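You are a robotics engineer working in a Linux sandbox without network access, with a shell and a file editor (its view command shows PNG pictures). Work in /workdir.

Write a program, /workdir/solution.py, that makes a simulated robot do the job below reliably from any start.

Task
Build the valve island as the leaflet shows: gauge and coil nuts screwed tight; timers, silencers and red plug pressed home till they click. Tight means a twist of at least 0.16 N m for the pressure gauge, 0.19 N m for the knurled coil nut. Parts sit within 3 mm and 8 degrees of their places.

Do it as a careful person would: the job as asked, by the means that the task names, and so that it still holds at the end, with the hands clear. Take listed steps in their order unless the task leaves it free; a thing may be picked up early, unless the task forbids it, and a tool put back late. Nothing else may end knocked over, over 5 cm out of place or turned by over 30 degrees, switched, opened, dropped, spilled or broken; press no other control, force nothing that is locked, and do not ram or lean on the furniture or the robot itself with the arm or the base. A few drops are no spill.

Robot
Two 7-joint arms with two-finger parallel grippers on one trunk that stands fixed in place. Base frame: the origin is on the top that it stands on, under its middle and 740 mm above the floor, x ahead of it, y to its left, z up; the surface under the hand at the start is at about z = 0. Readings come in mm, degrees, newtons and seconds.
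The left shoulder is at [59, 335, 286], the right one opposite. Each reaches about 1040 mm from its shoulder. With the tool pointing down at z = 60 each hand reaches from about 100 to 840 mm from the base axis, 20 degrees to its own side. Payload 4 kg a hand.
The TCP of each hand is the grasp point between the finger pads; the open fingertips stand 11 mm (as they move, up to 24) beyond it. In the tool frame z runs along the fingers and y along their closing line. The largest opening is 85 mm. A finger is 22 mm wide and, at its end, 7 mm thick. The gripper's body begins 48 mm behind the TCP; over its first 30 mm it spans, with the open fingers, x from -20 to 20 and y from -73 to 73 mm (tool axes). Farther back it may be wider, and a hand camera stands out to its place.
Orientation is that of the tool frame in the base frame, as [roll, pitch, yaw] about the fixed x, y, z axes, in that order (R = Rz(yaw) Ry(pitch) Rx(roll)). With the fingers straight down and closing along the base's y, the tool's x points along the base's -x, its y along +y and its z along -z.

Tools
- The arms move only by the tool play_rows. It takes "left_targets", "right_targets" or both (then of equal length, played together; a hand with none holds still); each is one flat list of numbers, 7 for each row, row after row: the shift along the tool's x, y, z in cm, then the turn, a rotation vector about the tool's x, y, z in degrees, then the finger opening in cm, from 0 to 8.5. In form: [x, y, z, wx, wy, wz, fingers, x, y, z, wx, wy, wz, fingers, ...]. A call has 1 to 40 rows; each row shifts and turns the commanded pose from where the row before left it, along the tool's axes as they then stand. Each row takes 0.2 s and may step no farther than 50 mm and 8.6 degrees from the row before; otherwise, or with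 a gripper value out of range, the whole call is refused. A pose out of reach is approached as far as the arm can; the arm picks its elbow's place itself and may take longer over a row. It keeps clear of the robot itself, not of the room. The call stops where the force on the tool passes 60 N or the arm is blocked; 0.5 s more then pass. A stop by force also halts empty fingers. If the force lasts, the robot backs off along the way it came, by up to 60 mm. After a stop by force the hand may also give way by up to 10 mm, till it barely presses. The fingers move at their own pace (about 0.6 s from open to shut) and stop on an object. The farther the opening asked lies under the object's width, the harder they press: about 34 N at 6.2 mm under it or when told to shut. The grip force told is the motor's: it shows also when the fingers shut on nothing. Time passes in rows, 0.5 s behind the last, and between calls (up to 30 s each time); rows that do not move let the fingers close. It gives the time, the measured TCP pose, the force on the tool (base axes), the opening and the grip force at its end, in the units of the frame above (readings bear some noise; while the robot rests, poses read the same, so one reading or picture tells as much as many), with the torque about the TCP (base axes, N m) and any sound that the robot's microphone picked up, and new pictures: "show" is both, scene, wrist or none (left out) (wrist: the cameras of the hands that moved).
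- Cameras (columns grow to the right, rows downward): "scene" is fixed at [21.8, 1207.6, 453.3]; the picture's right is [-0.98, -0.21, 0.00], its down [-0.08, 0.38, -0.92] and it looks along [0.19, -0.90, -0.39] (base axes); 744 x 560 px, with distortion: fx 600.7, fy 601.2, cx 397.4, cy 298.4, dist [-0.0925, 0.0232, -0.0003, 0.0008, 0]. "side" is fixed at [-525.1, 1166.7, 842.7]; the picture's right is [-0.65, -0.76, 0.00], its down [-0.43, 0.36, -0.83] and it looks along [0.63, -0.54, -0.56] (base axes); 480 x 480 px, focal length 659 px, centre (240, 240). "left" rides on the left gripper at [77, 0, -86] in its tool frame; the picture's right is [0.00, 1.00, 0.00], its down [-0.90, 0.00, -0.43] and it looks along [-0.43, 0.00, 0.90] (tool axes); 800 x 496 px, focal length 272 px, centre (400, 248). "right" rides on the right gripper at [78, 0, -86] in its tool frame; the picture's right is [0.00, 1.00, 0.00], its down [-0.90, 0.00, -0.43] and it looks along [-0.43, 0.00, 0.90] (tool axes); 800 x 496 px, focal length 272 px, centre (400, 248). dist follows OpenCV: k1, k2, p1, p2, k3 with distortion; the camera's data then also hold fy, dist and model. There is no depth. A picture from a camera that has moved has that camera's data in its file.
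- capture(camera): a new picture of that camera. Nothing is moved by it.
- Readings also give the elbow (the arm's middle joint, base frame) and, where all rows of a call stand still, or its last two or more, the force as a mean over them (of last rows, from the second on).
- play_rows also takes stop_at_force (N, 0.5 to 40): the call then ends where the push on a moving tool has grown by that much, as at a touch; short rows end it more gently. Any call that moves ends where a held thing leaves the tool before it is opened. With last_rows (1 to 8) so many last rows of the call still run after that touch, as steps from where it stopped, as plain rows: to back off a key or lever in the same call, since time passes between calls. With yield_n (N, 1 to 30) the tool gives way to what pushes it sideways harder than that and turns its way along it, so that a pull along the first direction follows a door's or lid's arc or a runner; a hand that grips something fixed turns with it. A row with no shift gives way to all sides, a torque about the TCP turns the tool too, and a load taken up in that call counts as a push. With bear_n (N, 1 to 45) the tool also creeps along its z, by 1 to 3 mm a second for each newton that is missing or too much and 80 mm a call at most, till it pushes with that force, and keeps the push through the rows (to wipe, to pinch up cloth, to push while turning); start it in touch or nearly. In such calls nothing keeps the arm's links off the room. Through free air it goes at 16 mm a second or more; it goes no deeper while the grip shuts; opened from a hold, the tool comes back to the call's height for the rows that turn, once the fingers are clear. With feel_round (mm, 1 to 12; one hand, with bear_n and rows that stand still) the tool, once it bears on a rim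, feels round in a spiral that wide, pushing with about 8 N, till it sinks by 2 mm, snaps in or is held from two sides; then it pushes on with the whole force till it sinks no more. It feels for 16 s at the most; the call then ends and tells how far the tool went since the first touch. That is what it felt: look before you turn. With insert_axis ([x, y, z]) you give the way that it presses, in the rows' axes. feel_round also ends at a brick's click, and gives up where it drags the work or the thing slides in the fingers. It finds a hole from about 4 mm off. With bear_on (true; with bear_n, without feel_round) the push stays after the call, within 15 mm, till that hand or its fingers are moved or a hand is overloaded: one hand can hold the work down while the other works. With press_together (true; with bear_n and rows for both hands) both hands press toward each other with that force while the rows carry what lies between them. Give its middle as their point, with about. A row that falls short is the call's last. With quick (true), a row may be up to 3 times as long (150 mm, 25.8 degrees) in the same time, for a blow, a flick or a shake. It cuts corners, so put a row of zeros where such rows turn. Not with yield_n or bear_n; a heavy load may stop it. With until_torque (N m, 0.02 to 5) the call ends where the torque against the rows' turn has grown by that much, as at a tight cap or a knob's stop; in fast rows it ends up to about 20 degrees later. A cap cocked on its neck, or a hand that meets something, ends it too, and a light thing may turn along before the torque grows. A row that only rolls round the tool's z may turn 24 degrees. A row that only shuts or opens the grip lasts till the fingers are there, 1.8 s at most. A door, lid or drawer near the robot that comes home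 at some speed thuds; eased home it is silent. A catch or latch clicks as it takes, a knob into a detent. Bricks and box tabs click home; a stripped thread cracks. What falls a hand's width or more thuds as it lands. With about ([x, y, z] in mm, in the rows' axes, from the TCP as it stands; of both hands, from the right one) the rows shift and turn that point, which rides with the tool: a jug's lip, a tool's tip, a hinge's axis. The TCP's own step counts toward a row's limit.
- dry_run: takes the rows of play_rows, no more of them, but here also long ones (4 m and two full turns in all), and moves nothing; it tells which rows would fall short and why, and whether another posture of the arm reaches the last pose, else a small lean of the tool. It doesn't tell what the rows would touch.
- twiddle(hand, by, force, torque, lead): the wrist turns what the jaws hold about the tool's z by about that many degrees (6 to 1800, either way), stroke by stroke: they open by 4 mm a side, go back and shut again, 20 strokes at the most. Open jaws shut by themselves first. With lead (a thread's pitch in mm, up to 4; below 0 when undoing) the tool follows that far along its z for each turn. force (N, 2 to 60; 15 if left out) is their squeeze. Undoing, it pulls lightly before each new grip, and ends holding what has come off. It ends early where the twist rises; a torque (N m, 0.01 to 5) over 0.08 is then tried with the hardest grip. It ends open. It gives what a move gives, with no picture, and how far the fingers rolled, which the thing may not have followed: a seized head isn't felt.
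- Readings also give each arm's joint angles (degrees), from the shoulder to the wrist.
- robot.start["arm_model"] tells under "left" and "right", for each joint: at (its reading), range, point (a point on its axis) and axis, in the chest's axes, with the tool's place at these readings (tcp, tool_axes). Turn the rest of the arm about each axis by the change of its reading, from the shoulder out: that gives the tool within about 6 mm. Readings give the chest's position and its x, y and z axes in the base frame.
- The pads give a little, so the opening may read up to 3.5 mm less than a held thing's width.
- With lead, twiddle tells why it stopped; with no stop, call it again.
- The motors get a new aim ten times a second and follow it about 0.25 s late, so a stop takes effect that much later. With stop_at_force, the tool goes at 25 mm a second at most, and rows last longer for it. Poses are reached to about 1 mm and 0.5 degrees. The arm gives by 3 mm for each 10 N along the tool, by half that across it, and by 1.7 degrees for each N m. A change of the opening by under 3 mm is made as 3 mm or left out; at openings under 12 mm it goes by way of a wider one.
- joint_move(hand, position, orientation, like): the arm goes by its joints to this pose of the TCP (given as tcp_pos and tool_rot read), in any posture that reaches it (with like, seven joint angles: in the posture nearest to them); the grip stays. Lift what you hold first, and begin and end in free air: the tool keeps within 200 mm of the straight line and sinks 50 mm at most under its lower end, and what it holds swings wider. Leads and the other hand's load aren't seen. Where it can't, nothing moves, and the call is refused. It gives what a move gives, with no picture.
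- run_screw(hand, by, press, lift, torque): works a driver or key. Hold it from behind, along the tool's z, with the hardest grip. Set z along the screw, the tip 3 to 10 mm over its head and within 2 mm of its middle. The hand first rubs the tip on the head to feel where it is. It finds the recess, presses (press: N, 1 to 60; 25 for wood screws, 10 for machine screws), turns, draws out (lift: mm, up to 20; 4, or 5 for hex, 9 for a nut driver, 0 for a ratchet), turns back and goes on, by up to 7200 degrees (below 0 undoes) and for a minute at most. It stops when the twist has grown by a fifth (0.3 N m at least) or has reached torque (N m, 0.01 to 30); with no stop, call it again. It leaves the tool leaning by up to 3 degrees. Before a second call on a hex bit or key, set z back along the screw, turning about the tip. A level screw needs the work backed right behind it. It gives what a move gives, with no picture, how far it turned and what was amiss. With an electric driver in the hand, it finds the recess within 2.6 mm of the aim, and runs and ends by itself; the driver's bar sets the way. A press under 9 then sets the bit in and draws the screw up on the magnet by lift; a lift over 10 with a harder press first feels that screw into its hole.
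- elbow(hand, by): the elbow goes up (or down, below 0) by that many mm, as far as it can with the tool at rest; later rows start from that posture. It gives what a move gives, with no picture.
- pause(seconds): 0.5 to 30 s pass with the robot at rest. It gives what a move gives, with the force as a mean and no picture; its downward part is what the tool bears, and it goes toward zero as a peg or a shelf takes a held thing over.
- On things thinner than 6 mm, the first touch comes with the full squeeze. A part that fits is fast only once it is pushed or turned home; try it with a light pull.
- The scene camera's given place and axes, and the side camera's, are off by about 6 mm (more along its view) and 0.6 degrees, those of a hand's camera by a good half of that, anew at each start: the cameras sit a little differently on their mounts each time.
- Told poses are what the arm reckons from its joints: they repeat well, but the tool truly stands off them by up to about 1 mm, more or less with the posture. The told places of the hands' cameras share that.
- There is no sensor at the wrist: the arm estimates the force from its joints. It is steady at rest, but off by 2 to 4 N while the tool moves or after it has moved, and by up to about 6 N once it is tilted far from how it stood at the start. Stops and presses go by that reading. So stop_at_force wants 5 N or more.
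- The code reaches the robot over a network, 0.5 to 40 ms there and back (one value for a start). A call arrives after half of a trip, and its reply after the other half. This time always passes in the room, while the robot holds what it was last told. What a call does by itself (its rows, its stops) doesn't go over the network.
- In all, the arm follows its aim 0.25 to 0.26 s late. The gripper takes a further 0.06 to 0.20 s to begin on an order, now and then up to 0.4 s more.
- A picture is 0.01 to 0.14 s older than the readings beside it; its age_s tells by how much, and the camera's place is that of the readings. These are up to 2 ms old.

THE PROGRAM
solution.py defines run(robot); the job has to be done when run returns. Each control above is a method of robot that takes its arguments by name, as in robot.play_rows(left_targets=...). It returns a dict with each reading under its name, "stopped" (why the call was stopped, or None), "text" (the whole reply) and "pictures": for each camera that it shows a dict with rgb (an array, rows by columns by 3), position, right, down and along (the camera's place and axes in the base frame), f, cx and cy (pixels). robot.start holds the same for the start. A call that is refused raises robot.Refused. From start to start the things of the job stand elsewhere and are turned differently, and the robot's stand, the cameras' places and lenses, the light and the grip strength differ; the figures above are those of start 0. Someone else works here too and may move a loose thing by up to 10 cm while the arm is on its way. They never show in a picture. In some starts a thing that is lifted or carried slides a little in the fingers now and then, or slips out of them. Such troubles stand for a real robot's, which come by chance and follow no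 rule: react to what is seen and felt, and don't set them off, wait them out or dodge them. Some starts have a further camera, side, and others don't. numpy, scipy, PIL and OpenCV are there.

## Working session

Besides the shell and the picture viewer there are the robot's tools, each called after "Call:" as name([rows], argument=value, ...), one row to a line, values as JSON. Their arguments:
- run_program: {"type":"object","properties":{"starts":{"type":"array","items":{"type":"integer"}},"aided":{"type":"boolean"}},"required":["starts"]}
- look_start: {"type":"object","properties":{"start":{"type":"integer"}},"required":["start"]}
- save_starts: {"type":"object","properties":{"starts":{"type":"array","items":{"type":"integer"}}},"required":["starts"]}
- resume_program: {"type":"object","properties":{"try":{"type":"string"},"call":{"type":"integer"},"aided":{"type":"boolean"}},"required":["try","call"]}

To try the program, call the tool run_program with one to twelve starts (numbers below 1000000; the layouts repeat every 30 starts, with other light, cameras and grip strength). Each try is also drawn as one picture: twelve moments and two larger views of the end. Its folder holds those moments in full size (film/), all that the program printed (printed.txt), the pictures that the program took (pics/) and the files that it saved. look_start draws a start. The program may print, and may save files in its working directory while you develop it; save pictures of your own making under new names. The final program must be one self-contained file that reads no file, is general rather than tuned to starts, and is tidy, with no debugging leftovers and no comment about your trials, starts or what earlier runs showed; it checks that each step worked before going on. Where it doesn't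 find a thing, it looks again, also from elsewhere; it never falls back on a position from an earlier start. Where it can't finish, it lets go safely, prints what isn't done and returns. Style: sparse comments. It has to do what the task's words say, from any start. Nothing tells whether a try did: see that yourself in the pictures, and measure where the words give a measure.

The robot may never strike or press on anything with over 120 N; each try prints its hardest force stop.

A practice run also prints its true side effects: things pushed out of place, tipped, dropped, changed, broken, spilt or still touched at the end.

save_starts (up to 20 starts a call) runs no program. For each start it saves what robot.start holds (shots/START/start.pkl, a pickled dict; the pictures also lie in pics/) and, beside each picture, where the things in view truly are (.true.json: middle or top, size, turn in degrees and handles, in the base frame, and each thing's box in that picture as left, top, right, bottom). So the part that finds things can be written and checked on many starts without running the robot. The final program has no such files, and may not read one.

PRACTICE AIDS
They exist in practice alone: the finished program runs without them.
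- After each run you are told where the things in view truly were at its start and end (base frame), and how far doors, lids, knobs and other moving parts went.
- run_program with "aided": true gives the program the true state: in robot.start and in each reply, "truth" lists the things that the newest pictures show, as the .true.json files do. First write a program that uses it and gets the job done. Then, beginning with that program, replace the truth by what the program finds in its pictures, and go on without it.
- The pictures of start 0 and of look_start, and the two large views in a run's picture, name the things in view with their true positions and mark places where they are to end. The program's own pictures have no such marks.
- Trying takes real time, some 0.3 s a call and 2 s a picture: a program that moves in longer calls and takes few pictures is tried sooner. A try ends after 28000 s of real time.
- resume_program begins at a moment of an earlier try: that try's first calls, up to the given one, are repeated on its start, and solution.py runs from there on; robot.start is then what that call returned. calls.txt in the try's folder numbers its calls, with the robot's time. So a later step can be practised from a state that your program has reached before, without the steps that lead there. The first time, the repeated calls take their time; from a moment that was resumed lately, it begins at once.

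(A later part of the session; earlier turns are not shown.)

```bash
cd /workdir && cat src/30_parts.py; cat w/lg.sh; cat w/devtail.py
```

```text
# ---------------------------------------------------------------- the station and its parts

TOP = 32.0
STEMS = (-56, 0, 56)
RINGS = np.array([[-43, -73, 33.3], [-43, 73, 33.3], [-43, 30, 33.3]])
MANIFOLD = Body(
    block(-62.5, 62.5, -95, 95, 0, TOP, "metal", 3), block(-11, 11, -116, 116, 0, 3),
    *[rod(4.5, 3, 7.5, None, 0, y) for y in (-106, 106)],
    *[rod(r, z, z, colour, x, y) for (x, y, z), ring, hole in zip(RINGS, (8, 8, 7), (3.7, 3.7, 2.8))
      for r, colour in ((ring, "blue"), (hole, "black"))],
    rod(9.1, 33.7, 33.7, "metal", -43, -20), rod(5.4, 33.7, 33.7, "black", -43, -20),
    *[rod(r, z0, z1, "metal", x, y) for y in STEMS for r, z0, z1, x in ((6, TOP, 68, 42), (3.9, 68, 77.3, 42), (2.5, TOP, 38.5, 10))])
RACK = Body(block(-68, 148, 158, 202, 0, 21))
# What to keep off, seen from the manifold: the leaflets, the wall and the kit beyond the tape.
SURROUNDINGS = Body(
    *[block(238 + x, 900, y - 228, y + 228, 0, 10 + 1.38 * x) for x in range(0, 196, 7) for y in (0, -605)],
    block(470, 900, -1500, 900, 0, 1500), block(50, 150, -420, -300, 0, 18), block(-62, 24, -420, -334, 0, 66),
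    block(116, 148, -420, -362, 0, 46), block(-130, 200, -900, -415, 0, 150))
BENCH = (-340, 250), (-298, 250)
COLUMNS = np.array([[60, -330], [60, 330]])
TRUNK = Body(rod(51, 0, 45), block(-130, 77, -28, 28, 68, 88, None, 8), block(-400, 20, -22, 22, 88, 1500, None, 20),
             *[rod(50, 0, 1500, None, x, y) for x, y in COLUMNS])


def lay(down):
    """The rotation that makes a part's direction point down."""
    axis = np.cross(down, -Z)
    return rot(unit(axis) if length(axis) > 1e-6 else Y, np.degrees(np.arccos(-unit(down)[2])))


class Kind:
    """A sort of part, drawn as it stands when fitted.

    seats: its places on the manifold. entry: how far above its seat it meets what takes it.
    lead: how much of that way it sinks under a light touch. short: how much of it the fingers can't follow.
    thread: pitch and degrees of turn, if it is screwed. clicks: it is a push fit.
    spins: turns about z that change nothing. downs: the sides it may rest on; it is put down on the first two.
    grips: closing axis, middle and width; only the first suits the seat. floor: the lowest the fingers may be.
    patches: colours it is spotted by, each with its height, a radius where it shows and one where it doesn't.
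    """

    def __init__(self, name, body, seats, entry, lead, spins, downs, grips, floor, patches, thread=None, clicks=False, short=0):
        self.name, self.body, self.seats = name, body, frame(p=seats)
        self.entry, self.lead, self.floor, self.thread, self.clicks, self.patches = entry, lead, floor, thread, clicks, patches
        self.short, self.play = short, 10 if thread else 7
        self.round, self.twins = spins > 2, frame(rot(Z, np.arange(spins) * 360 / spins))
        self.rests = np.array([frame(lay(down), body.extent(unit(down)) * Z) for down in downs])
        limits = [(unit(down), body.extent(unit(down)) - 2) for down in downs if length(down) == 1]
        found = [(self.grasp(closing * sign, middle, width, tilt, limits), width, i == 0)
                 for i, (closing, middle, width) in enumerate(grips)
                 for sign in ((1,) if spins > 1 and closing[2] == 0 else (1, -1)) for tilt in range(-180, 180, 15)]
        self.grasps, self.widths, self.fitting = (np.array(column) for column in zip(*[f for f in found if f[0] is not None]))

    def grasp(self, closing, middle, width, tilt, limits):
        """The tool's pose in the part, with the pads drawn back from whatever the part may stand on."""
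        along = rot(closing, tilt) @ (X if closing[2] else -Z)
        across = np.cross(closing, along)
        end = middle + 10 * along
        for down, limit in [(-Z, -self.floor)] + [(s * d, v) for d, v in limits for s in ((1, -1) if d[0] and self.round else (1,))]:
            if down @ along > 0.2 and abs(down @ closing) < 0.5:
                end = end - down * max(0, down @ end + 11 * abs(down @ across) - limit)
        if min((end - middle) @ along, 11 - abs((end - middle) @ across)) > 0.5:
            return frame(np.column_stack([across, closing, along]), end - fingertip(width) * along)

    def resting(self, poses):
        """The number of the rest that each pose is nearest to."""
        up = poses[..., 2, :3]
        if self.round:
            up = length(up[..., :2])[..., None] * X + up * Z
        return (up @ self.rests[:, 2, :3].T).argmax(-1)

    def lies(self, rests, step):
        """The ways it may rest, with its middle over the origin."""
        poses = []
        for rest in rests:
            upright = abs(rest[2, 2]) > 0.99
            rest = shifted(rest, -apply(rest, self.body.middle) * [1, 1, 0])
            poses += list(frame(rot(Z, np.arange(0, 360 / len(self.twins) if upright else 360, max(step, 15)))) @ rest)
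        return np.array(poses)


GAUGE = Kind(
    "pressure gauge",
    Body(rod(5, 0, 8, "bronze"), rod(7.5, 8, 17.5, "bronze"), rod(20, 17.5, 36.5, "black"), rod(18.2, 36.5, 36.5, "white")),
    seats=[(-43, -20, 26.5)], entry=7.2, lead=2.5, spins=24, downs=[-Z, -X, Z, -0.9 * X - 0.79 * Z],
    grips=[(Y, 27.5 * Z, 40)], floor=12, patches=[("black", 36, 19.5, 14), ("black", 22, 12, 36)], thread=(1.0, 1050))
COIL = Kind(
    "coil",
    Body(block(-15, 15, -15, 15, 0, 36, "black", 2.5), block(-47, -15, -15, 15, 0, 19.5, "black", 2.5),
         block(-35.7, -28.3, -6, 6, 19.5, 27.5, "white", 0.5), rod(6.2, 36, 36, "black")),
    seats=[(42, y, TOP) for y in STEMS], entry=45.3, lead=43, spins=1, downs=[-Z, X, Y, -Y, -X, Z, Z - 0.42 * X],
    grips=[(Y, 18 * Z - 6 * X, 30), (X, 12 * Z - 16 * X, 62), (Z, 18 * Z, 36)], floor=2, patches=[("black", 14, 8, 46)])
NUT = Kind(
    "coil nut",
    Body(rod(7.5, 0, 4.5, "metal"), rod(12, 4.5, 14, "metal"), rod(4.5, 14, 14, "black"), rod(4.5, 0, 0, "black")),
    seats=[(42, y, 68) for y in STEMS], entry=9.3, lead=0.8, spins=24, downs=[-Z, -X, Z],
    grips=[(Y, 9.5 * Z, 25)], floor=2.5, patches=[("black", 13.5, 1.5, 9)], thread=(1.2, 2200))
TIMER = Kind(
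    "timer",
    Body(block(-13.5, 13.5, -13.5, 13.5, 0, 30.3, "yellow", 2.5), rod(5.3, 30.3, 30.3, "black"),
         block(-4.6, 4.6, -0.9, 0.9, 30.3, 30.3, "white"), *[rod(1.3, 30.3, 30.3, "green", 0, y) for y in (-9, 9)],
         block(-4.3, 4.3, -6.3, 6.3, 0, 0, "black")),
    seats=[(10, y, 52) for y in STEMS], entry=7.5, lead=-1.5, spins=2, downs=[-Z, X, Y, Z],
    grips=[(Y, 16 * Z, 27), (X, 16 * Z, 27), (Z, 15 * Z, 30)], floor=2, patches=[("yellow", 15, 8, 27)], clicks=True)
SILENCER = Kind(
    "silencer", Body(rod(3.75, 0, 14, "black"), rod(7.8, 14, 19.7, "black"), rod(7.5, 19.7, 48.7, "bronze")),
    seats=RINGS[:2] - 12 * Z, entry=12, lead=5, spins=24, downs=[-X],
    grips=[(Y, 35 * Z, 15.4)], floor=15, patches=[("bronze", 8, 3, 19)], clicks=True)
PLUG = Kind(
    "red plug", Body(rod(2.8, 0, 14, "black"), rod(6.5, 14, 31.7, "red")),
    seats=RINGS[2:] - 12 * Z, entry=12, lead=2.5, spins=24, downs=[-X],
    grips=[(Y, 28.5 * Z, 13.4)], floor=12.5, patches=[("red", 7, 2.5, 15)], clicks=True, short=7)
ORDER = GAUGE, COIL, NUT, TIMER, SILENCER, PLUG
#!/bin/bash
# lg.sh run [from] [to] [v]: condensed log
f=/workdir/runs/$1/log.txt
awk -v a="checkpoint ${2:-0} " -v b="checkpoint ${3:-99999} " 'BEGIN{on=(a=="checkpoint 0 ")} index($0,a){on=1} on{print} index($0,b){exit}' $f | grep -v '^     ' | if [ -n "$4" ]; then cat; else grep -v '^   \. ' | grep -v '^view'; fi | cut -c1-${W:-200}


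# ---- development aids
import pickle, time, os, traceback
LOG = open('log.txt', 'w'); CALLS = [0]; NVIEW = [0]; STATE = {}
def fmt(a):
    if isinstance(a, np.ndarray) and a.shape == (4, 4): return '<%s z%s x%s>' % (a[:3, 3].round(1).tolist(), a[:3, 2].round(2).tolist(), a[:3, 0].round(2).tolist())
    if isinstance(a, np.ndarray): return str(a.astype(float).round(2).tolist()).replace(' ', '')
    if isinstance(a, float): return '%.2f' % a
    return str(a)
def log(*a): print(*map(fmt, a), file=LOG, flush=True)
def dump(job):
    s = job.station
    return dict(base=s.base, cams=[(a.camera.told, a.camera.mount, a.camera.white, a.camera.calibrated) for a in job.arms], arm=job.arm and job.arms.index(job.arm),
                parts=[[(ORDER0.index(p.kind), p.pose) for p in l if p.kind] for l in (s.fitted, s.loose)], aims=[(a.aim, a.opening) for a in job.arms])
ORDER0 = ORDER
def note(tag, *a, quiet=False):
    if tag == 'played':
        arm, some, opt = a; l = arm.last
        extra = [x[:200] if not x.startswith('stopped in') else 'STOP ' + x.split('): ')[-1][:36] for x in l['text'].split('\n') if not x.startswith(('left', 'right', 'chest', 't:', 'truth'))]
        log('   . %d t%.0f %s n%d' % (CALLS[0], l['t'], arm.side[0], len(some)), arm.pose[:3, 3].round(1), 'e', (arm.pose - some[-1])[:3, 3].round(1), '%.1f' % apart(arm.pose, some[-1])[1], 'F', np.array(arm.reading('force')), 'Tz', arm.reading('wrist_torque')[2], 'w', arm.reading('grip_width'), 'q', str(np.round(arm.reading('joint angles')).astype(int).tolist()).replace(' ', ''), *extra)
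    elif tag == 'looked':
        arm, view, pic = a; NVIEW[0] += 1
        ok, png = cv2.imencode('.png', pic['rgb'])
        pickle.dump(dict(pic={k: v for k, v in pic.items() if k != 'rgb'}, png=png, tool=view.tool, width=view.opening, side=arm.side, state=dump(STATE['job']), truth=STATE.get('truth'),
                         held=arm.part and (ORDER0.index(arm.part.kind), arm.grasp)), open('view%03d.pkl' % NVIEW[0], 'wb'))
        log('view', NVIEW[0], view.tool, rotvec((told_pose(pic) @ inv(arm.camera.told))[:3, :3] @ view.tool[:3, :3].T), (told_pose(pic) @ inv(arm.camera.told) - view.tool)[:3, 3])
        if arm.part and STATE.get('truth'):
            m = apply(arm.carried, arm.part.body.middle); o = min(STATE['truth'], key=lambda o: length(m - o['centre']))
            log('   truth in hand', np.array(o['centre']) - m, o['yaw'], o['tilt'])
    elif tag == 'checkpoint':
        if STATE.get('cp') == CALLS[0]: return
        STATE['cp'] = CALLS[0]; pickle.dump(dump(a[0]), open('state%d.pkl' % CALLS[0], 'wb')); log('== checkpoint', CALLS[0], 'fitted', len(a[0].station.fitted), 'cpu', round(time.process_time() - STATE['cpu']))
    elif tag == 'begin':
        job = STATE['job'] = a[0]
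        if RESUME:
            d = pickle.load(open('/workdir/runs/%s/state%d.pkl' % RESUME, 'rb')); s = job.station; s.base = d['base']; CALLS[0] = RESUME[1]
            for arm, c, m in zip(job.arms, d['cams'], d['aims']): arm.camera.told, arm.camera.mount, arm.camera.white, arm.camera.calibrated = c; arm.aim, arm.opening = m
            s.fitted, s.loose = ([Thing(ORDER0[k].body, p, ORDER0[k]) for k, p in l] for l in d['parts'])
            job.arm = job.arms[d['arm']]
            main, other = sorted(job.arms, key=lambda arm: abs(length((arm.shoulder - s.base[:3, 3])[:2]) - 450)); other.toll = 8
            job.find_station = lambda: True
            if s.fitted: job.make_way = lambda: True
            adv = job.advance; job.advance = lambda kind: not len(s.free_seats(kind)) or adv(kind)
    else: log(('   ' if quiet else '') + tag, *a)
class Counted:
    def __init__(s, robot):
        s.robot = robot; s.start = robot.start; s.Refused = robot.Refused
        if RESUME: s.start = dict(robot.start, pictures=pickle.load(open('/workdir/shots/0/start.pkl', 'rb'))['pictures'])
    def __getattr__(s, name):
        def call(**k):
            r = getattr(s.robot, name)(**k); CALLS[0] += 1
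            if name == 'capture': STATE['truth'] = r.get('truth')
            return r
        return call
_print = print
def print(*a, **k):
    _print(*a, **k)
    if 'file' not in k:
        _print('!!', *a, file=LOG, flush=True); STATE['said'] = STATE.get('said', 0) + 1
        if STATE['said'] == MAXFAIL and 'Not done' not in a[0]: raise Enough()
class Enough(BaseException): pass
MAXFAIL = 4
_run = run
RESUME = None
def run(robot):
    STATE['cpu'] = time.process_time()
    try: _run(Counted(robot))
    except Enough: pass
    except Exception: log(traceback.format_exc()); raise
```

```bash
cd /workdir && for s in 0 1 4 7 8 12 13 14 17 21 27 28; do echo "== $s: $(grep -c . runs/019_start$s/log.txt) lines; crack $(grep -c crack runs/019_start$s/log.txt); TB $(grep -c Traceback runs/019_start$s/log.txt); last: $(grep '^   \. ' runs/019_start$s/log.txt | tail -1 | cut -c1-30)"; done; for sl in 1:1142 12:645 13:912 14:335 4:305; do s=${sl%:*}; l=${sl#*:}; echo "---- $s"; sed -n "$((l-9)),$((l))p" runs/019_start$s/log.txt | cut -c1-260; done
```

```text
== 0: 1128 lines; crack 0; TB 0; last:    . 470 t905 l n9 [118.7,664.
== 1: 1204 lines; crack 0; TB 0; last:    . 425 t964 r n33 [352.9,-50
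== 4: 1161 lines; crack 0; TB 0; last:    . 440 t1024 l n16 [117.8,66
== 7: 1581 lines; crack 0; TB 0; last:    . 379 t828 l n6 [119.8,664.
== 8: 1035 lines; crack 0; TB 0; last:    . 423 t898 r n20 [353.8,-49
== 12: 1138 lines; crack 0; TB 0; last:    . 478 t988 l n9 [120.0,665.
== 13: 926 lines; crack 0; TB 0; last:    . 361 t921 r n29 [356.4,-49
== 14: 1087 lines; crack 0; TB 0; last:    . 423 t879 l n20 [119.3,665
== 17: 1322 lines; crack 0; TB 0; last:    . 516 t1109 r n31 [353.9,-5
== 21: 1198 lines; crack 0; TB 0; last:    . 461 t1023 l n7 [118.4,666
== 27: 1452 lines; crack 0; TB 0; last:    . 497 t1057 l n7 [119.4,666
== 28: 1142 lines; crack 0; TB 0; last:    . 495 t1112 r n31 [352.6,-5
---- 1
   . 393 t901 r n1 [393.5,153.2,69.7] e [0.4,-0.8,-0.1] 0.5 F [1.0,0.6,-0.9] Tz 0.12 w 26.00 q [35,54,3,88,-62,56,-48]
   . 394 t903 r n6 [393.2,154.4,42.4] e [0.1,0.4,0.6] 0.2 F [0.7,0.7,-1.8] Tz 0.06 w 26.00 q [35,56,2,88,-63,54,-45]
   . 395 t904 r n2 [392.9,154.0,32.0] e [-0.2,-0.0,-0.8] 0.2 F [0.6,1.1,-1.4] Tz 0.01 w 26.00 q [34,58,2,88,-64,53,-44]
   . 396 t904 r n1 [393.1,153.8,28.0] e [-0.0,-0.2,0.2] 0.2 F [1.0,1.9,-1.7] Tz 0.02 w 26.00 q [34,58,1,88,-64,53,-44]
   . 397 t905 r n1 [393.1,153.8,27.8] e [-0.0,-0.2,-0.0] 0.2 F [1.1,1.9,-1.7] Tz 0.03 w 15.50 q [34,58,1,88,-64,53,-44]
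put True <[216.9, 288.0, 21.2] z[-0.0, 0.0, 1.0] x[1.0, -0.01, 0.0]> cost 8.78 <[199.7, 278.2, 67.2] z[0.61, 0.35, -0.71] x[0.61, 0.35, 0.71]> [96.0,51.0,95.0,-77.0,42.0,131.0]
   . 398 t911 r n28 [200.0,278.5,277.9] e [0.3,0.3,186.7] 0.3 F [2.5,0.2,-1.4] Tz 0.05 w 15.50 q [114,34,30,86,33,45,-82]
   . 399 t916 r n24 [394.2,153.7,27.8] e [1.1,-0.1,0.0] 0.3 F [0.3,0.6,-1.0] Tz -0.06 w 15.50 q [35,58,2,88,-64,53,-44]
trouble 
!! Trying again: the right hand didn't get to its place.
---- 12
   . 241 t563 r n27 [264.5,423.7,128.6] e [0.7,0.2,-0.5] 0.4 F [-3.4,-2.3,-1.1] Tz -0.36 w 85.20 q [64,62,2,48,-38,55,74]
view 33 <[264.5, 423.7, 128.6] z[-0.29, 0.5, -0.82] x[-0.41, 0.71, 0.58]> [0.03,0.04,-0.02] [0.89,-0.86,-0.17]
   . 243 t564 r n2 [268.2,415.1,83.3] e [-0.1,-0.7,0.7] 0.2 F [-2.1,-2.1,-2.7] Tz -0.32 w 85.20 q [49,66,-22,62,-42,38,96]
view 34 <[268.2, 415.1, 83.3] z[-0.38, 0.66, -0.64] x[-0.32, 0.56, 0.76]> [0.03,0.04,0.05] [1.07,-0.95,-0.42]
  guesses [0.32,0.34,0.59,0.34,0.6,0.6,0.32,0.44,0.59,0.29,0.6,0.6]
calibrated <[209.8, 514.5, 0.0] z[-0.0, -0.0, 1.0] x[1.0, 0.01, 0.0]> 0.32 [0.91,1.32,1.02] [-0.46,-0.13,-0.3] 0.60 [177.13,178.07,169.66]
   . 245 t574 r n33 [22.2,224.5,111.4] e [3.1,-7.3,28.5] 3.3 F [-2.1,-1.5,-2.4] Tz -0.21 w 35.20 q [56,47,-24,100,-47,37,114]
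   . 246 t581 r n31 [269.6,414.5,83.2] e [1.4,-0.6,-0.1] 0.4 F [-3.4,-0.7,-1.9] Tz -0.40 w 35.20 q [49,66,-22,62,-43,37,96]
trouble 
!! Trying again: the right hand didn't get to its place.
---- 13
enter [0.05,-0.16,-8.22] 
   . 354 t895 r n12 [151.2,137.9,67.0] e [0.3,0.3,9.9] 0.7 F [0.7,-5.5,18.8] Tz -0.08 w 15.30 q [99,41,2,110,53,38,52] heard: snap
   . 355 t896 r n1 [151.2,137.9,66.9] e [0.0,0.0,-0.1] 0.1 F [2.2,-0.1,0.0] Tz 0.00 w 15.30 q [99,41,2,110,53,38,52]
let go at -1.20 True
   . 356 t897 r n1 [151.2,137.9,66.8] e [0.0,0.0,-0.2] 0.1 F [2.2,0.2,0.0] Tz 0.00 w 21.30 q [99,41,2,110,53,38,52]
   . 357 t898 r n2 [151.5,137.3,122.4] e [0.3,-0.6,0.4] 0.1 F [1.0,-0.9,-1.1] Tz 0.08 w 21.30 q [97,34,-2,108,48,45,59]
== checkpoint 357 fitted 11 cpu 91
pick right silencer [170.06,338.73,7.77] cost 98.83 <[170.1, 338.7, 27.3] z[0.0, 0.0, -1.0] x[0.76, -0.65, 0.0]> [81.0,67.0,45.0,0.0,68.0,121.0] 16 5
trouble 
!! Trying again: the right hand didn't get to its place.
---- 14
let go at -0.50 False
   . 77 t198 l n1 [297.3,508.6,65.0] e [0.0,0.0,0.2] 0.0 F [0.5,0.4,0.1] Tz 0.02 w 36.50 q [-86,59,-80,131,-110,-64,143]
   . 78 t199 l n2 [297.4,508.9,120.4] e [0.1,0.3,0.6] 0.1 F [0.5,0.6,-0.8] Tz 0.12 w 36.50 q [-90,54,-89,128,-120,-68,150]
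== checkpoint 78 fitted 2 cpu 22
pick left coil [140.65,694.51,18.06] cost 7.76 <[147.4, 687.2, 32.6] z[-0.0, -0.0, -1.0] x[0.67, -0.74, 0.0]> [76.0,35.0,121.0,-0.0,24.0,124.0] 30 10
   . 79 t201 l n1 [297.6,508.7,120.1] e [0.3,0.1,0.3] 0.1 F [0.8,0.4,-0.8] Tz 0.13 w 36.50 q [-84,32,-64,128,-139,-46,173]
   . 80 t203 l n8 [240.5,609.1,114.1] e [93.1,-78.1,26.5] 22.7 F [1.3,0.8,0.5] Tz 0.09 w 40.50 q [-96,92,-121,122,-106,-117,175]
   . 81 t205 l n4 [297.1,509.1,120.1] e [-0.5,0.4,0.0] 0.5 F [0.0,1.3,0.1] Tz 0.11 w 40.50 q [-87,67,-101,128,-114,-85,140]
trouble 
!! Trying again: the left hand didn't get to its place.
---- 4
   . 34 t101 r n1 [167.9,192.3,86.1] e [0.2,0.9,0.6] 0.3 F [-1.2,1.2,-0.9] Tz -0.19 w 39.50 q [72,38,-5,99,-6,32,35]
   . 35 t102 r n2 [167.4,192.6,80.4] e [0.2,-0.2,-0.3] 0.4 F [1.2,-0.2,-0.5] Tz -0.10 w 39.50 q [71,39,-5,99,-6,32,35]
   . 36 t103 r n2 [167.6,192.7,77.5] e [0.2,-0.1,0.3] 0.4 F [0.1,-0.6,0.3] Tz -0.08 w 39.50 q [71,39,-5,99,-6,31,35]
   . 37 t105 r n7 [167.3,192.8,69.7] e [-0.1,-0.0,0.5] 0.3 F [-0.4,-1.9,0.4] Tz -0.07 w 39.50 q [71,40,-5,99,-6,30,35]
enter [0.03,0.07,-5.04] 
   . 38 t110 r n18 [164.4,196.7,69.1] e [0.4,-0.6,0.2] 0.2 F [-0.3,-2.4,0.6] Tz -0.07 w 39.50 q [104,52,35,80,-17,59,-100]
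let go at 1.58 False
   . 39 t111 r n1 [163.4,197.0,69.2] e [-0.6,-0.3,0.3] 0.3 F [-1.6,-0.5,0.5] Tz -0.14 w 49.30 q [104,52,35,80,-17,59,-100]
trouble 
!! Trying again: the right hand didn't get to its place.
```

```bash
cd /workdir && for sl in 14:631 17:771 21:706; do s=${sl%:*}; l=${sl#*:}; echo "---- $s"; sed -n "$((l-32)),$((l+3))p" runs/019_start$s/log.txt | cut -c1-200; done
```

```text
---- 14
   . 227 t554 l n16 [290.0,618.2,95.8] e [-0.2,-0.2,-2.5] 0.4 F [0.3,0.7,-1.0] Tz 0.16 w 34.80 q [-109,36,-51,138,-65,-4,-61]
   . 228 t554 l n1 [290.3,618.1,98.7] e [0.1,-0.3,0.4] 0.4 F [-0.6,0.2,-0.8] Tz 0.10 w 34.80 q [-111,37,-53,139,-64,-5,-61]
   . 229 t559 l n13 [302.0,608.6,97.8] e [0.2,-0.9,0.4] 0.8 F [-1.6,-2.1,-0.3] Tz -0.05 w 23.90 q [-62,35,-47,137,90,52,32]
stroke 285.00 False 1105.00 [-0.09, -0.16, -0.05] 43.10 
   . 230 t564 l n16 [290.9,618.8,97.5] e [0.7,0.4,-0.8] 0.5 F [0.7,0.9,0.7] Tz 0.05 w 35.10 q [-111,37,-53,139,-63,-6,-62]
   . 231 t568 l n13 [302.2,609.4,96.3] e [0.4,-0.1,-1.1] 0.5 F [-3.7,-7.9,-0.4] Tz 0.04 w 24.90 q [-64,36,-50,137,90,54,32]
stroke 285.00 False 820.00 [-0.01, -0.17, 0.04] 42.80 
   . 232 t574 l n16 [289.9,619.1,96.5] e [-0.3,0.7,-1.8] 0.3 F [-0.1,1.2,-0.4] Tz 0.13 w 34.80 q [-110,37,-52,139,-58,-5,-67]
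   . 233 t574 l n1 [290.3,617.9,98.3] e [0.1,-0.5,-0.0] 0.4 F [0.2,1.5,-0.8] Tz 0.06 w 34.80 q [-110,36,-52,139,-58,-4,-67]
   . 234 t578 l n13 [301.9,608.7,97.2] e [0.1,-0.8,-0.2] 0.8 F [-0.1,-0.5,2.5] Tz -0.17 w 23.90 q [-66,38,-54,137,91,57,32]
stroke 285.00 False 535.00 [0.16, -0.37, -0.17] 42.60 
   . 235 t583 l n16 [290.8,617.5,97.0] e [0.6,-0.9,-1.3] 0.3 F [0.6,0.8,-0.7] Tz 0.06 w 35.10 q [-110,36,-52,139,-59,-4,-67]
   . 236 t584 l n1 [290.1,619.3,98.7] e [-0.1,0.9,0.4] 0.4 F [0.8,-0.1,-0.8] Tz 0.13 w 35.10 q [-109,35,-49,138,-59,-2,-66]
   . 237 t588 l n13 [302.1,609.0,98.1] e [0.3,-0.5,0.7] 0.6 F [-3.5,-7.2,1.2] Tz -0.13 w 24.90 q [-67,38,-55,136,89,57,34]
stroke 285.00 False 250.00 [-0.13, -0.33, -0.13] 42.30 
   . 238 t594 l n16 [290.0,618.5,96.9] e [-0.2,0.1,-1.4] 0.4 F [0.3,-0.2,0.2] Tz 0.23 w 35.50 q [-109,35,-50,138,-59,-2,-66]
   . 239 t598 l n13 [302.0,611.6,95.9] e [0.2,2.1,-1.5] 0.5 F [-0.9,2.4,0.2] Tz -0.05 w 24.90 q [-67,39,-54,136,90,57,33]
stroke 285.00 False -35.00 [-0.01, -0.26, -0.05] 42.70 
   . 240 t603 l n16 [289.1,619.3,96.0] e [-1.1,0.9,-2.3] 0.5 F [0.1,1.2,0.1] Tz 0.14 w 34.80 q [-109,36,-50,138,-57,-2,-68]
   . 241 t603 l n1 [290.3,618.2,98.2] e [0.1,-0.2,-0.1] 0.1 F [-0.2,0.6,-0.9] Tz 0.07 w 34.80 q [-109,35,-50,138,-57,-3,-68]
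   . 242 t605 l n13 [290.1,619.1,98.2] e [-11.7,9.6,0.8] 81.9 F [-0.2,-0.7,-0.3] Tz 0.29 w 24.90 q [-106,33,-42,135,-49,7,-68] STOP the torque grew by the amount asked;
stroke 0.00 True -35.00 [-0.1, 0.02, 0.29] 43.20 
   . 243 t606 l n2 [289.4,618.2,97.8] e [-0.8,-0.2,-0.5] 0.4 F [0.6,0.7,-0.7] Tz 0.13 w 35.10 q [-108,35,-48,138,-54,-1,-71]
   . 244 t608 l n17 [285.3,626.6,106.3] e [-19.6,-6.4,8.4] 90.9 F [0.0,1.0,0.2] Tz 0.15 w 0.00 q [-98,32,-27,124,-32,31,-64] STOP the held thing left the tool; the co
stroke 30.00 True -35.00 [-0.08, -0.12, 0.15] 31.60 MISS
   . 245 t609 l n1 [285.3,626.5,106.2] e [0.0,-0.1,-0.1] 0.0 F [0.5,0.5,-0.7] Tz 0.17 w 34.80 q [-98,32,-27,124,-32,30,-64]
   . 246 t611 l n3 [289.9,617.4,97.3] e [-0.3,-1.0,-1.0] 0.1 F [0.5,0.1,0.9] Tz 0.21 w 34.80 q [-109,36,-50,138,-60,-3,-66]
   . 247 t614 l n13 [298.2,640.4,105.5] e [-3.6,30.9,8.1] 179.9 F [0.2,1.5,0.9] Tz 0.32 w 0.00 q [-79,48,-29,88,5,73,-39] STOP the held thing left the tool; the co
stroke 95.00 True -35.00 [-0.23, -0.17, 0.32] 34.50 MISSMISS
   . 248 t615 l n1 [298.2,640.5,105.4] e [0.0,0.1,-0.1] 0.1 F [0.3,1.5,0.7] Tz 0.16 w 34.80 q [-79,48,-29,88,5,73,-39]
   . 249 t616 l n1 [298.2,640.5,105.5] e [0.0,0.1,0.0] 0.1 F [0.3,1.4,0.8] Tz 0.15 w 34.80 q [-79,48,-29,88,5,73,-39]
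trouble 
!! Trying again: the coil nut didn't stay on its seat.
   . 250 t617 l n2 [298.5,639.9,160.4] e [0.3,-0.5,-0.1] 0.1 F [0.4,1.3,1.5] Tz 0.25 w 34.80 q [-80,43,-30,86,3,80,-39]
== checkpoint 250 fitted 6 cpu 26
   . 251 t619 l n6 [224.7,723.9,137.9] e [-0.4,0.1,-0.9] 0.3 F [-0.9,0.7,0.3] Tz 0.06 w 34.80 q [-91,32,-34,104,22,51,-13]
---- 17
   . 239 t599 r n1 [293.7,199.6,29.7] e [-0.7,0.5,0.2] 0.4 F [0.5,0.8,1.2] Tz 0.10 w 24.40 q [51,60,-19,66,4,63,116]
put True <[252.2, 270.3, 68.1] z[0.0, 0.0, 1.0] x[1.0, -0.01, -0.0]> cost 24.19 <[256.7, 265.8, 97.7] z[-0.18, 0.18, -0.97] x[-0.68, 0.69, 0.26]> [65.0,50.0,70.0,17.0,56.0,-79.0]
   . 240 t602 r n12 [256.8,265.5,119.8] e [0.1,-0.3,0.8] 0.4 F [1.3,0.2,1.6] Tz 0.16 w 24.00 q [59,49,-11,69,-7,57,72]
view 37 <[256.8, 265.5, 119.8] z[-0.18, 0.19, -0.97] x[-0.68, 0.69, 0.26]> [0.02,-0.1,-0.02] [0.83,-1.08,-0.3]
   truth in hand [0.68,-0.2,3.81] 90.00 2
      judged coil nut <[253.0, 269.6, 90.2] z[-0.0, -0.0, 1.0] x[0.7, -0.71, 0.0]> 0.07 0.78
      judged coil nut <[251.4, 271.1, 90.2] z[0.0, -0.01, 1.0] x[0.7, -0.71, -0.01]> 0.06 0.65
      judged coil nut <[254.2, 268.4, 90.4] z[-0.02, 0.01, 1.0] x[0.7, -0.71, 0.02]> 0.12 0.81
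      judged coil nut <[251.6, 270.8, 95.7] z[0.07, -0.07, 1.0] x[0.7, -0.71, -0.1]> 0.16 0.79
      judged coil nut <[259.1, 263.1, 98.4] z[-0.49, 0.5, 0.71] x[0.5, -0.51, 0.7]> 0.15 0.80
      judged coil nut <[250.1, 272.5, 79.7] z[0.45, -0.46, 0.77] x[0.54, -0.55, -0.64]> 0.08 0.83
in hand [-2.46,0.03,-0.9] [-0.01,-1.24,-0.0] 10.52 [2.29,-0.09,-5.05] [0.0,5.47,-0.01] 13.49 
local base [-0.74,0.11,0.32] 0.63
   . 242 t603 r n1 [257.3,265.9,118.8] e [0.6,0.1,-0.2] 0.4 F [1.5,-0.5,0.7] Tz 0.10 w 24.00 q [58,49,-12,70,-8,56,73]
   . 243 t604 r n3 [254.7,266.5,113.0] e [0.1,-0.6,0.0] 0.4 F [0.5,-0.9,1.2] Tz 0.10 w 24.00 q [58,50,-12,70,-8,55,73]
   . 244 t605 r n2 [253.8,266.9,109.5] e [-0.7,-0.2,0.0] 0.3 F [0.4,0.3,1.4] Tz 0.06 w 24.00 q [58,50,-12,70,-8,54,73]
   . 245 t606 r n6 [254.9,267.7,105.2] e [0.3,0.6,2.0] 0.5 F [0.4,-1.1,3.6] Tz 0.03 w 24.00 q [58,50,-12,70,-8,54,73]
enter [0.33,0.64,-1.76] 
   . 246 t611 r n18 [247.7,270.9,105.3] e [0.8,0.3,2.6] 0.3 F [0.6,-0.9,4.4] Tz 0.04 w 24.00 q [100,57,45,67,-24,62,-63]
let go at 7.61 False
   . 247 t612 r n1 [247.8,270.7,104.0] e [0.9,0.1,1.3] 0.3 F [1.1,0.7,1.0] Tz -0.01 w 34.40 q [100,57,45,67,-24,62,-63]
   . 248 t616 r n11 [259.6,271.8,100.4] e [1.3,-0.5,1.6] 0.6 F [1.4,-0.2,1.7] Tz -0.06 w 34.40 q [52,71,-55,40,37,89,112]
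   . 249 t617 r n1 [257.8,273.0,98.6] e [-0.5,0.7,-0.2] 0.4 F [0.9,-0.3,1.0] Tz -0.13 w 34.40 q [53,72,-54,39,37,90,112]
   . 250 t619 r n11 [258.6,268.8,98.1] e [12.1,-6.7,0.1] 152.2 F [1.5,0.6,1.1] Tz -0.23 w 7.20 q [51,61,-35,56,16,70,86] STOP the torque grew by the amount asked;
stroke 24.00 True 2065.00 [-0.25, 0.21, -0.23] 41.70 MISS
   . 251 t620 r n1 [258.2,269.0,98.1] e [-0.4,0.2,0.0] 0.3 F [1.5,1.3,1.2] Tz -0.04 w 35.20 q [51,61,-35,56,16,70,87]
   . 252 t622 r n3 [259.0,271.4,99.0] e [0.7,-0.9,0.2] 0.3 F [0.7,-0.6,1.1] Tz -0.03 w 35.20 q [53,70,-49,40,32,88,114]
   . 253 t623 r n11 [258.3,271.7,98.8] e [11.8,-3.8,0.8] 124.4 F [0.7,1.2,0.1] Tz -0.22 w 7.60 q [53,68,-46,42,28,85,110] STOP the torque grew by the amount asked;
stroke 0.00 True 2065.00 [-0.2, 0.06, -0.22] 41.70 MISSMISS
   . 254 t624 r n1 [258.2,271.8,98.7] e [-0.1,0.1,-0.1] 0.5 F [0.4,-0.1,0.3] Tz -0.08 w 35.20 q [53,69,-46,42,29,86,110]
   . 255 t625 r n1 [258.2,271.7,98.7] e [-0.1,0.0,-0.1] 0.5 F [0.4,-0.1,0.2] Tz -0.08 w 35.20 q [53,69,-46,42,29,86,110]
trouble 
!! Trying again: the coil nut didn't stay on its seat.
   . 256 t626 r n2 [257.4,271.8,153.7] e [-0.9,0.1,-0.1] 0.5 F [0.8,0.4,-0.5] Tz 0.03 w 35.20 q [54,66,-47,37,27,92,110]
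== checkpoint 256 fitted 6 cpu 59
   . 257 t628 r n6 [322.0,234.7,120.0] e [0.3,-0.1,-0.1] 0.1 F [0.9,0.1,0.5] Tz 0.13 w 35.20 q [38,60,-44,60,18,68,80]
---- 21
stroke 202.50 True 636.09 [-0.39, 0.39, 0.35] 34.40 
   . 262 t646 l n12 [289.4,564.4,97.7] e [-0.7,-0.6,-1.2] 0.9 F [-1.4,-0.1,3.3] Tz -0.21 w 35.20 q [-109,34,-49,142,-57,4,-56]
   . 263 t651 l n17 [308.0,575.4,98.4] e [-0.1,0.0,-0.1] 0.8 F [0.3,1.2,6.6] Tz 0.00 w 24.00 q [-68,47,-31,93,12,74,-26]
stroke 120.00 False 516.09 [-0.37, 0.17, 0.0] 34.80 
   . 264 t654 l n8 [290.1,564.5,97.4] e [0.0,-0.5,-1.5] 0.7 F [-0.9,-0.1,1.8] Tz -0.18 w 35.20 q [-108,34,-48,141,-60,4,-53]
   . 265 t654 l n1 [291.2,565.4,99.6] e [1.1,0.4,0.7] 0.1 F [0.4,0.7,3.0] Tz -0.25 w 35.20 q [-106,32,-45,141,-59,7,-53]
   . 266 t658 l n13 [312.6,559.8,99.2] e [10.5,6.9,1.2] 62.9 F [0.1,-2.8,1.3] Tz 0.47 w 24.00 q [-50,44,-42,109,48,74,8] STOP the torque grew by the amount asked;
stroke 202.50 True 313.59 [-0.3, 0.35, 0.47] 34.20 
   . 267 t662 l n12 [289.3,564.6,98.4] e [-0.8,-0.4,-0.5] 0.5 F [-0.9,0.0,3.7] Tz -0.14 w 35.20 q [-108,33,-47,141,-59,5,-54]
   . 268 t666 l n17 [308.2,576.2,98.5] e [0.1,0.8,0.0] 0.6 F [0.3,1.9,3.1] Tz 0.16 w 24.40 q [-68,47,-30,94,12,73,-26]
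stroke 120.00 False 193.59 [0.04, 0.06, 0.16] 34.70 
   . 269 t669 l n8 [289.6,565.1,97.8] e [-0.5,0.1,-1.1] 0.4 F [-0.9,-1.2,3.7] Tz 0.00 w 35.20 q [-108,33,-47,141,-60,5,-52]
   . 270 t672 l n13 [313.2,568.3,97.6] e [11.1,15.4,-0.4] 106.9 F [3.5,-2.4,3.9] Tz 0.08 w 24.00 q [-57,47,-35,96,29,78,-8] STOP the torque grew by the amount asked;
stroke 157.50 True 36.09 [-0.27, 0.12, 0.08] 34.50 
   . 271 t675 l n10 [290.8,565.4,98.6] e [0.7,0.4,-0.3] 0.4 F [-1.2,-0.1,2.8] Tz -0.11 w 35.20 q [-107,32,-46,141,-56,6,-57]
   . 272 t679 l n17 [291.4,581.4,105.7] e [-16.7,6.0,7.2] 54.9 F [-1.4,0.0,4.5] Tz -0.03 w 0.00 q [-84,38,-26,108,-9,55,-48] STOP the held thing left the tool; the co
stroke 67.50 True 36.09 [0.05, -0.25, -0.03] 24.60 MISS
   . 273 t680 l n1 [291.4,581.4,105.6] e [0.0,0.0,-0.1] 0.0 F [-0.3,-0.8,3.7] Tz -0.12 w 34.80 q [-84,38,-26,108,-9,55,-48]
   . 274 t682 l n5 [290.5,564.8,98.4] e [0.4,-0.2,-0.5] 0.2 F [-1.1,0.1,3.6] Tz -0.31 w 34.80 q [-106,32,-45,141,-58,7,-54]
   . 275 t683 l n13 [292.6,568.1,98.3] e [-9.5,15.2,0.3] 107.6 F [1.9,-1.3,3.9] Tz -0.10 w 24.40 q [-96,31,-29,132,-42,25,-53] STOP the torque grew by the amount asked;
stroke 22.50 True 13.59 [0.1, -0.16, -0.1] 34.50 
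   . 276 t685 l n3 [288.3,565.3,99.1] e [-1.8,0.3,0.2] 0.4 F [-0.1,-0.4,2.8] Tz -0.05 w 35.60 q [-106,32,-44,140,-54,8,-58]
   . 277 t686 l n1 [290.3,564.9,98.9] e [0.2,-0.1,0.0] 0.5 F [-0.5,0.1,2.6] Tz -0.12 w 35.20 q [-108,33,-48,141,-55,5,-57]
   . 278 t689 l n17 [288.1,578.2,106.0] e [-20.0,2.8,7.5] 66.0 F [-1.6,-2.0,3.3] Tz 0.04 w 0.00 q [-86,36,-24,113,-15,50,-50] STOP the held thing left the tool; the co
stroke 52.50 True 13.59 [0.15, -0.14, 0.04] 24.40 MISS
   . 279 t690 l n1 [288.1,578.2,105.9] e [0.0,0.0,-0.1] 0.1 F [-0.8,-0.9,2.4] Tz -0.01 w 34.80 q [-86,36,-24,113,-15,50,-50]
   . 280 t692 l n4 [290.9,564.6,98.4] e [0.8,-0.4,-0.5] 0.4 F [-0.5,-0.6,2.3] Tz -0.04 w 34.80 q [-107,33,-46,141,-58,6,-55]
   . 281 t695 l n13 [307.6,582.7,106.7] e [5.5,29.8,8.7] 146.6 F [2.0,0.0,3.5] Tz 0.01 w 0.00 q [-66,46,-30,92,14,76,-24] STOP the held thing left the tool; the co
stroke 112.50 True 13.59 [-0.02, -0.04, 0.01] 28.10 MISSMISS
   . 282 t696 l n1 [307.6,582.8,106.5] e [0.0,0.1,-0.2] 0.1 F [1.2,1.5,3.5] Tz 0.08 w 34.80 q [-67,46,-30,92,14,76,-24]
   . 283 t697 l n1 [307.6,582.9,106.6] e [0.0,0.2,-0.1] 0.2 F [1.2,1.4,3.6] Tz 0.08 w 34.80 q [-67,46,-30,92,14,76,-24]
trouble 
!! Trying again: the coil nut didn't stay on its seat.
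   . 284 t698 l n2 [307.4,583.2,161.6] e [-0.2,0.5,-0.1] 0.3 F [1.9,-0.6,1.5] Tz -0.18 w 34.80 q [-67,41,-31,89,11,83,-23]
== checkpoint 284 fitted 6 cpu 34
   . 285 t699 l n2 [310.0,590.5,144.9] e [0.1,0.4,0.2] 0.5 F [-0.7,0.2,2.6] Tz -0.02 w 34.80 q [-71,34,-32,102,13,65,-27]
```

```bash
cd /workdir && for s in 0 4 8 12 14 17 21 28; do echo "-- $s"; awk '/^pick/{k=$3" "$4} /truth in hand/{if (k ~ /nut/) print k, $0} /^in hand/{if (k ~ /nut/) print $0}' runs/019_start$s/log.txt | cut -c1-160; done; sed -n 712,740p runs/019_start17/log.txt | cut -c1-220
```

```text
-- 0
coil nut    truth in hand [-0.48,0.5,-0.5] -46.00 0
in hand [0.66,0.22,-0.75] [0.04,0.81,-0.01] 18.18 [-2.07,0.04,2.41] [0.01,-3.84,-0.0] 15.12 
coil nut    truth in hand [0.48,0.72,0.44] 163.00 0
in hand [0.74,0.21,-0.43] [0.02,0.46,-0.01] 18.62 [1.12,0.22,-0.85] [0.03,1.1,-0.01] 18.77 
coil nut    truth in hand [0.34,-0.27,0.61] -126.00 2
in hand [0.64,0.19,-0.82] [-0.04,0.57,0.01] 21.75 [0.96,0.15,-1.25] [-0.05,0.85,0.01] 21.62 
-- 4
coil nut    truth in hand [1.09,-1.09,0.37] 103.00 1
in hand [0.22,-0.07,0.65] [0.01,0.05,-0.0] 18.27 [-0.99,-0.03,2.06] [0.01,-0.75,-0.01] 17.63 
coil nut    truth in hand [0.57,0.14,-0.1] 50.00 0
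in hand [0.62,-0.06,0.26] [-0.03,1.05,-0.0] 17.17 [1.81,-0.13,-0.11] [0.03,4.19,0.01] 18.67 
coil nut    truth in hand [0.91,-0.57,0.31] 46.00 0
in hand [0.03,-0.08,0.14] [-0.01,0.79,-0.0] 14.02 [-3.68,0.06,3.05] [-0.01,-4.84,-0.01] 14.42 
-- 8
coil nut    truth in hand [-1.31,0.03,-0.06] -44.00 1
in hand [0.08,0.02,0.01] [-0.01,-0.08,-0.0] 2.85 [1.07,0.04,12.18] [-0.0,35.68,-0.0] 3.52 
coil nut    truth in hand [-0.02,-0.22,0.67] 173.00 1
in hand [1.34,0.22,0.18] [0.02,1.3,0.01] 15.67 [-1.88,-0.1,1.34] [-0.01,-5.74,-0.01] 17.31 
coil nut    truth in hand [0.64,0.07,-0.23] -47.00 1
in hand [0.11,0.05,0.04] [-0.04,-0.23,-0.01] 15.41 [2.77,0.13,-2.18] [0.02,4.19,-0.0] 18.57 
-- 12
coil nut    truth in hand [-0.13,-0.79,0.63] -142.00 0
in hand [0.19,0.03,0.09] [0.04,0.44,-0.01] 18.96 [0.35,0.04,-0.08] [0.05,0.64,-0.01] 19.00 
coil nut    truth in hand [1.26,-0.78,0.3] 33.00 1
in hand [0.02,0.02,0.03] [-0.05,0.72,0.03] 12.84 [-2.61,0.03,3.32] [-0.03,-0.02,0.01] 12.86 
coil nut    truth in hand [0.4,0.6,0.19] 30.00 0
in hand [0.13,0.08,0.1] [-0.04,-0.39,0.01] 17.94 [-15.68,-0.03,2.12] [0.01,-41.39,0.0] 6.23 
coil nut    truth in hand [0.21,-0.88,0.55] -120.00 0
in hand [0.25,0.08,-0.1] [0.11,0.54,-0.03] 17.67 [-0.01,0.07,0.21] [0.12,0.43,-0.03] 17.39 
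-- 14
coil nut    truth in hand [-0.46,-0.43,0.33] -26.00 0
in hand [1.38,0.06,-0.93] [0.05,0.24,-0.01] 16.93 [1.92,0.05,-1.66] [0.0,0.73,0.0] 17.68 
coil nut    truth in hand [-0.0,-0.04,-0.18] 119.00 1
in hand [0.83,-0.05,-0.25] [-0.01,-0.07,0.0] 16.64 [-0.69,-0.05,1.47] [-0.03,-2.57,0.01] 16.54 
coil nut    truth in hand [0.31,-0.31,0.58] -29.00 1
in hand [-0.32,0.1,0.1] [0.06,-0.38,-0.04] 14.85 [-2.38,0.05,2.71] [0.06,-1.71,-0.03] 15.07 
-- 17
coil nut    truth in hand [0.06,0.65,0.4] 50.00 1
in hand [0.72,-0.36,0.12] [-0.05,0.88,-0.01] 2.93 [-3.44,-0.09,6.12] [-0.0,-11.98,-0.0] 3.00 
coil nut    truth in hand [0.62,0.2,0.45] -37.00 0
in hand [0.16,-0.23,-0.24] [0.0,0.47,-0.0] 19.58 [0.25,-0.22,-0.34] [0.02,0.59,-0.0] 19.55 
coil nut    truth in hand [0.68,-0.2,3.81] 90.00 2
in hand [-2.46,0.03,-0.9] [-0.01,-1.24,-0.0] 10.52 [2.29,-0.09,-5.05] [0.0,5.47,-0.01] 13.49 
coil nut    truth in hand [0.22,-0.26,0.22] 12.00 0
in hand [0.68,-0.1,0.06] [0.0,1.08,0.0] 9.58 [-7.72,-0.1,0.3] [-0.03,-26.43,-0.01] 10.92 
-- 21
coil nut    truth in hand [-0.55,-0.13,0.1] -104.00 0
in hand [0.92,-0.03,-0.82] [0.02,0.75,-0.01] 18.50 [0.85,-0.05,-0.67] [0.02,0.95,-0.01] 17.87 
coil nut    truth in hand [-0.18,-0.33,-0.48] -30.00 0
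in hand [-0.33,-0.06,0.1] [-0.09,-0.47,0.05] 15.98 [-2.5,-0.01,2.84] [-0.11,-1.6,0.06] 15.93 
coil nut    truth in hand [-0.39,-0.65,-0.42] 56.00 1
in hand [-0.25,-0.01,0.16] [-0.14,-0.05,0.08] 15.05 [-1.09,-0.02,1.33] [-0.16,-0.39,0.09] 14.91 
-- 28
coil nut    truth in hand [-0.23,0.21,0.16] 60.00 1
in hand [0.98,-0.08,-0.76] [0.05,0.56,-0.01] 16.45 [0.91,-0.09,-0.63] [0.03,0.88,-0.0] 16.40 
coil nut    truth in hand [-0.13,0.19,-0.0] -47.00 1
in hand [0.44,-0.18,-0.12] [-0.02,0.56,-0.0] 16.47 [2.18,-0.14,-1.47] [-0.05,3.35,-0.01] 18.58 
coil nut    truth in hand [0.21,-0.43,0.05] -180.00 1
in hand [-0.19,-0.02,-0.02] [0.02,0.55,0.01] 12.22 [2.48,-0.12,-2.16] [-0.02,4.5,-0.0] 15.43 
stroke 300.00 False 475.00 [0.2, 0.29, 0.0] 42.00 
   . 222 t566 r n17 [247.3,152.6,98.4] e [0.6,-0.7,-0.1] 0.7 F [1.1,-0.1,0.7] Tz -0.09 w 35.60 q [44,43,-45,103,58,45,105]
   . 223 t571 r n14 [253.5,151.8,97.3] e [-0.0,0.4,-0.2] 0.5 F [-0.4,2.5,0.8] Tz -0.08 w 24.40 q [91,42,45,104,-57,48,-91]
stroke 300.00 False 175.00 [0.07, 0.51, -0.08] 42.50 
   . 224 t576 r n17 [247.4,153.2,99.2] e [0.7,-0.1,0.7] 0.1 F [-0.1,0.7,0.9] Tz -0.07 w 35.60 q [44,44,-46,103,59,46,104]
   . 225 t580 r n14 [257.7,162.8,98.3] e [4.2,11.4,0.8] 110.8 F [0.1,2.4,-0.1] Tz -0.05 w 24.40 q [66,51,4,69,-10,74,-23] STOP the torque grew by the amount asked;
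stroke 184.62 True -9.62 [-0.41, 0.12, -0.05] 42.30 
   . 226 t583 r n11 [246.9,153.3,98.8] e [0.2,0.0,0.3] 0.8 F [-0.9,0.6,0.8] Tz -0.01 w 35.20 q [42,45,-49,103,61,48,103]
   . 227 t584 r n17 [246.1,154.7,98.4] e [-3.9,-10.4,0.3] 110.2 F [0.1,0.9,0.4] Tz -0.16 w 24.40 q [46,45,-46,101,59,49,93] STOP the torque grew by the amount asked;
stroke 7.50 True -17.12 [-0.14, -0.11, -0.16] 41.60 
   . 228 t586 r n2 [246.0,153.0,98.5] e [-0.7,-0.3,0.0] 0.2 F [-0.4,0.7,1.4] Tz -0.09 w 35.20 q [43,45,-49,103,61,48,102]
   . 229 t587 r n17 [245.1,154.1,98.4] e [-4.9,-11.0,0.3] 110.7 F [1.0,2.6,0.4] Tz -0.21 w 24.40 q [46,44,-46,101,59,49,93] STOP the torque grew by the amount asked;
stroke 7.50 True -24.62 [-0.15, 0.24, -0.21] 41.60 
   . 230 t588 r n1 [244.8,152.8,98.2] e [-0.3,-1.3,-0.2] 0.0 F [0.8,0.6,0.4] Tz -0.20 w 35.20 q [46,44,-46,102,59,49,93]
   . 231 t589 r n2 [244.6,153.5,154.2] e [-0.5,-0.6,0.8] 0.3 F [0.0,-0.3,-0.1] Tz -0.15 w 35.20 q [43,40,-50,98,52,56,100]
== checkpoint 231 fitted 6 cpu 59
pick right coil nut [287.33,198.81,7.04] cost 37.84 <[294.4, 198.9, 29.4] z[-0.26, -0.0, -0.97] x[-0.97, 0.0, 0.26]> [59.0,58.0,66.0,14.0,64.0,-128.0] 25 10
   . 232 t591 r n1 [244.5,153.5,153.4] e [-0.6,-0.6,0.0] 0.4 F [-0.1,-0.6,0.4] Tz -0.07 w 35.20 q [62,32,-18,98,28,44,119]
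   . 233 t594 r n8 [294.6,198.5,84.5] e [0.2,-0.4,0.1] 0.1 F [-0.3,0.5,0.7] Tz -0.01 w 35.20 q [50,56,-21,64,4,69,115]
view 36 <[294.6, 198.5, 84.5] z[-0.26, -0.0, -0.97] x[-0.97, 0.0, 0.26]> [0.05,-0.05,0.06] [0.62,0.05,-0.03]
      judged coil nut <[287.3, 199.0, -0.1] z[0.0, 0.0, 1.0] x[1.0, 0.0, -0.0]> 0.63 0.99
      judged coil nut <[287.4, 199.1, -0.1] z[-0.0, 0.0, 1.0] x[-0.0, 1.0, -0.0]> 0.63 0.99
confirm coil nut [0.06,0.29,-0.11] 90.01 0.63
   . 235 t594 r n1 [295.0,199.0,71.7] e [0.6,-0.1,0.2] 0.2 F [1.1,-0.7,0.4] Tz -0.08 w 35.20 q [50,57,-19,65,3,68,116]
   . 236 t596 r n6 [294.1,199.3,43.3] e [-0.3,0.2,-0.2] 0.2 F [0.4,0.5,0.7] Tz 0.08 w 35.20 q [51,59,-19,66,4,64,116]
   . 237 t597 r n2 [294.9,198.5,34.5] e [0.5,-0.6,0.0] 0.2 F [0.3,1.1,0.9] Tz 0.21 w 35.20 q [50,60,-19,66,4,64,117]
   . 238 t598 r n2 [293.8,199.6,29.8] e [-0.6,0.5,0.3] 0.2 F [0.4,0.3,0.6] Tz 0.14 w 35.20 q [51,60,-19,66,4,63,116]
   . 239 t599 r n1 [293.7,199.6,29.7] e [-0.7,0.5,0.2] 0.4 F [0.5,0.8,1.2] Tz 0.10 w 24.40 q [51,60,-19,66,4,63,116]
put True <[252.2, 270.3, 68.1] z[0.0, 0.0, 1.0] x[1.0, -0.01, -0.0]> cost 24.19 <[256.7, 265.8, 97.7] z[-0.18, 0.18, -0.97] x[-0.68, 0.69, 0.26]> [65.0,50.0,70.0,17.0,56.0,-79.0]
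```

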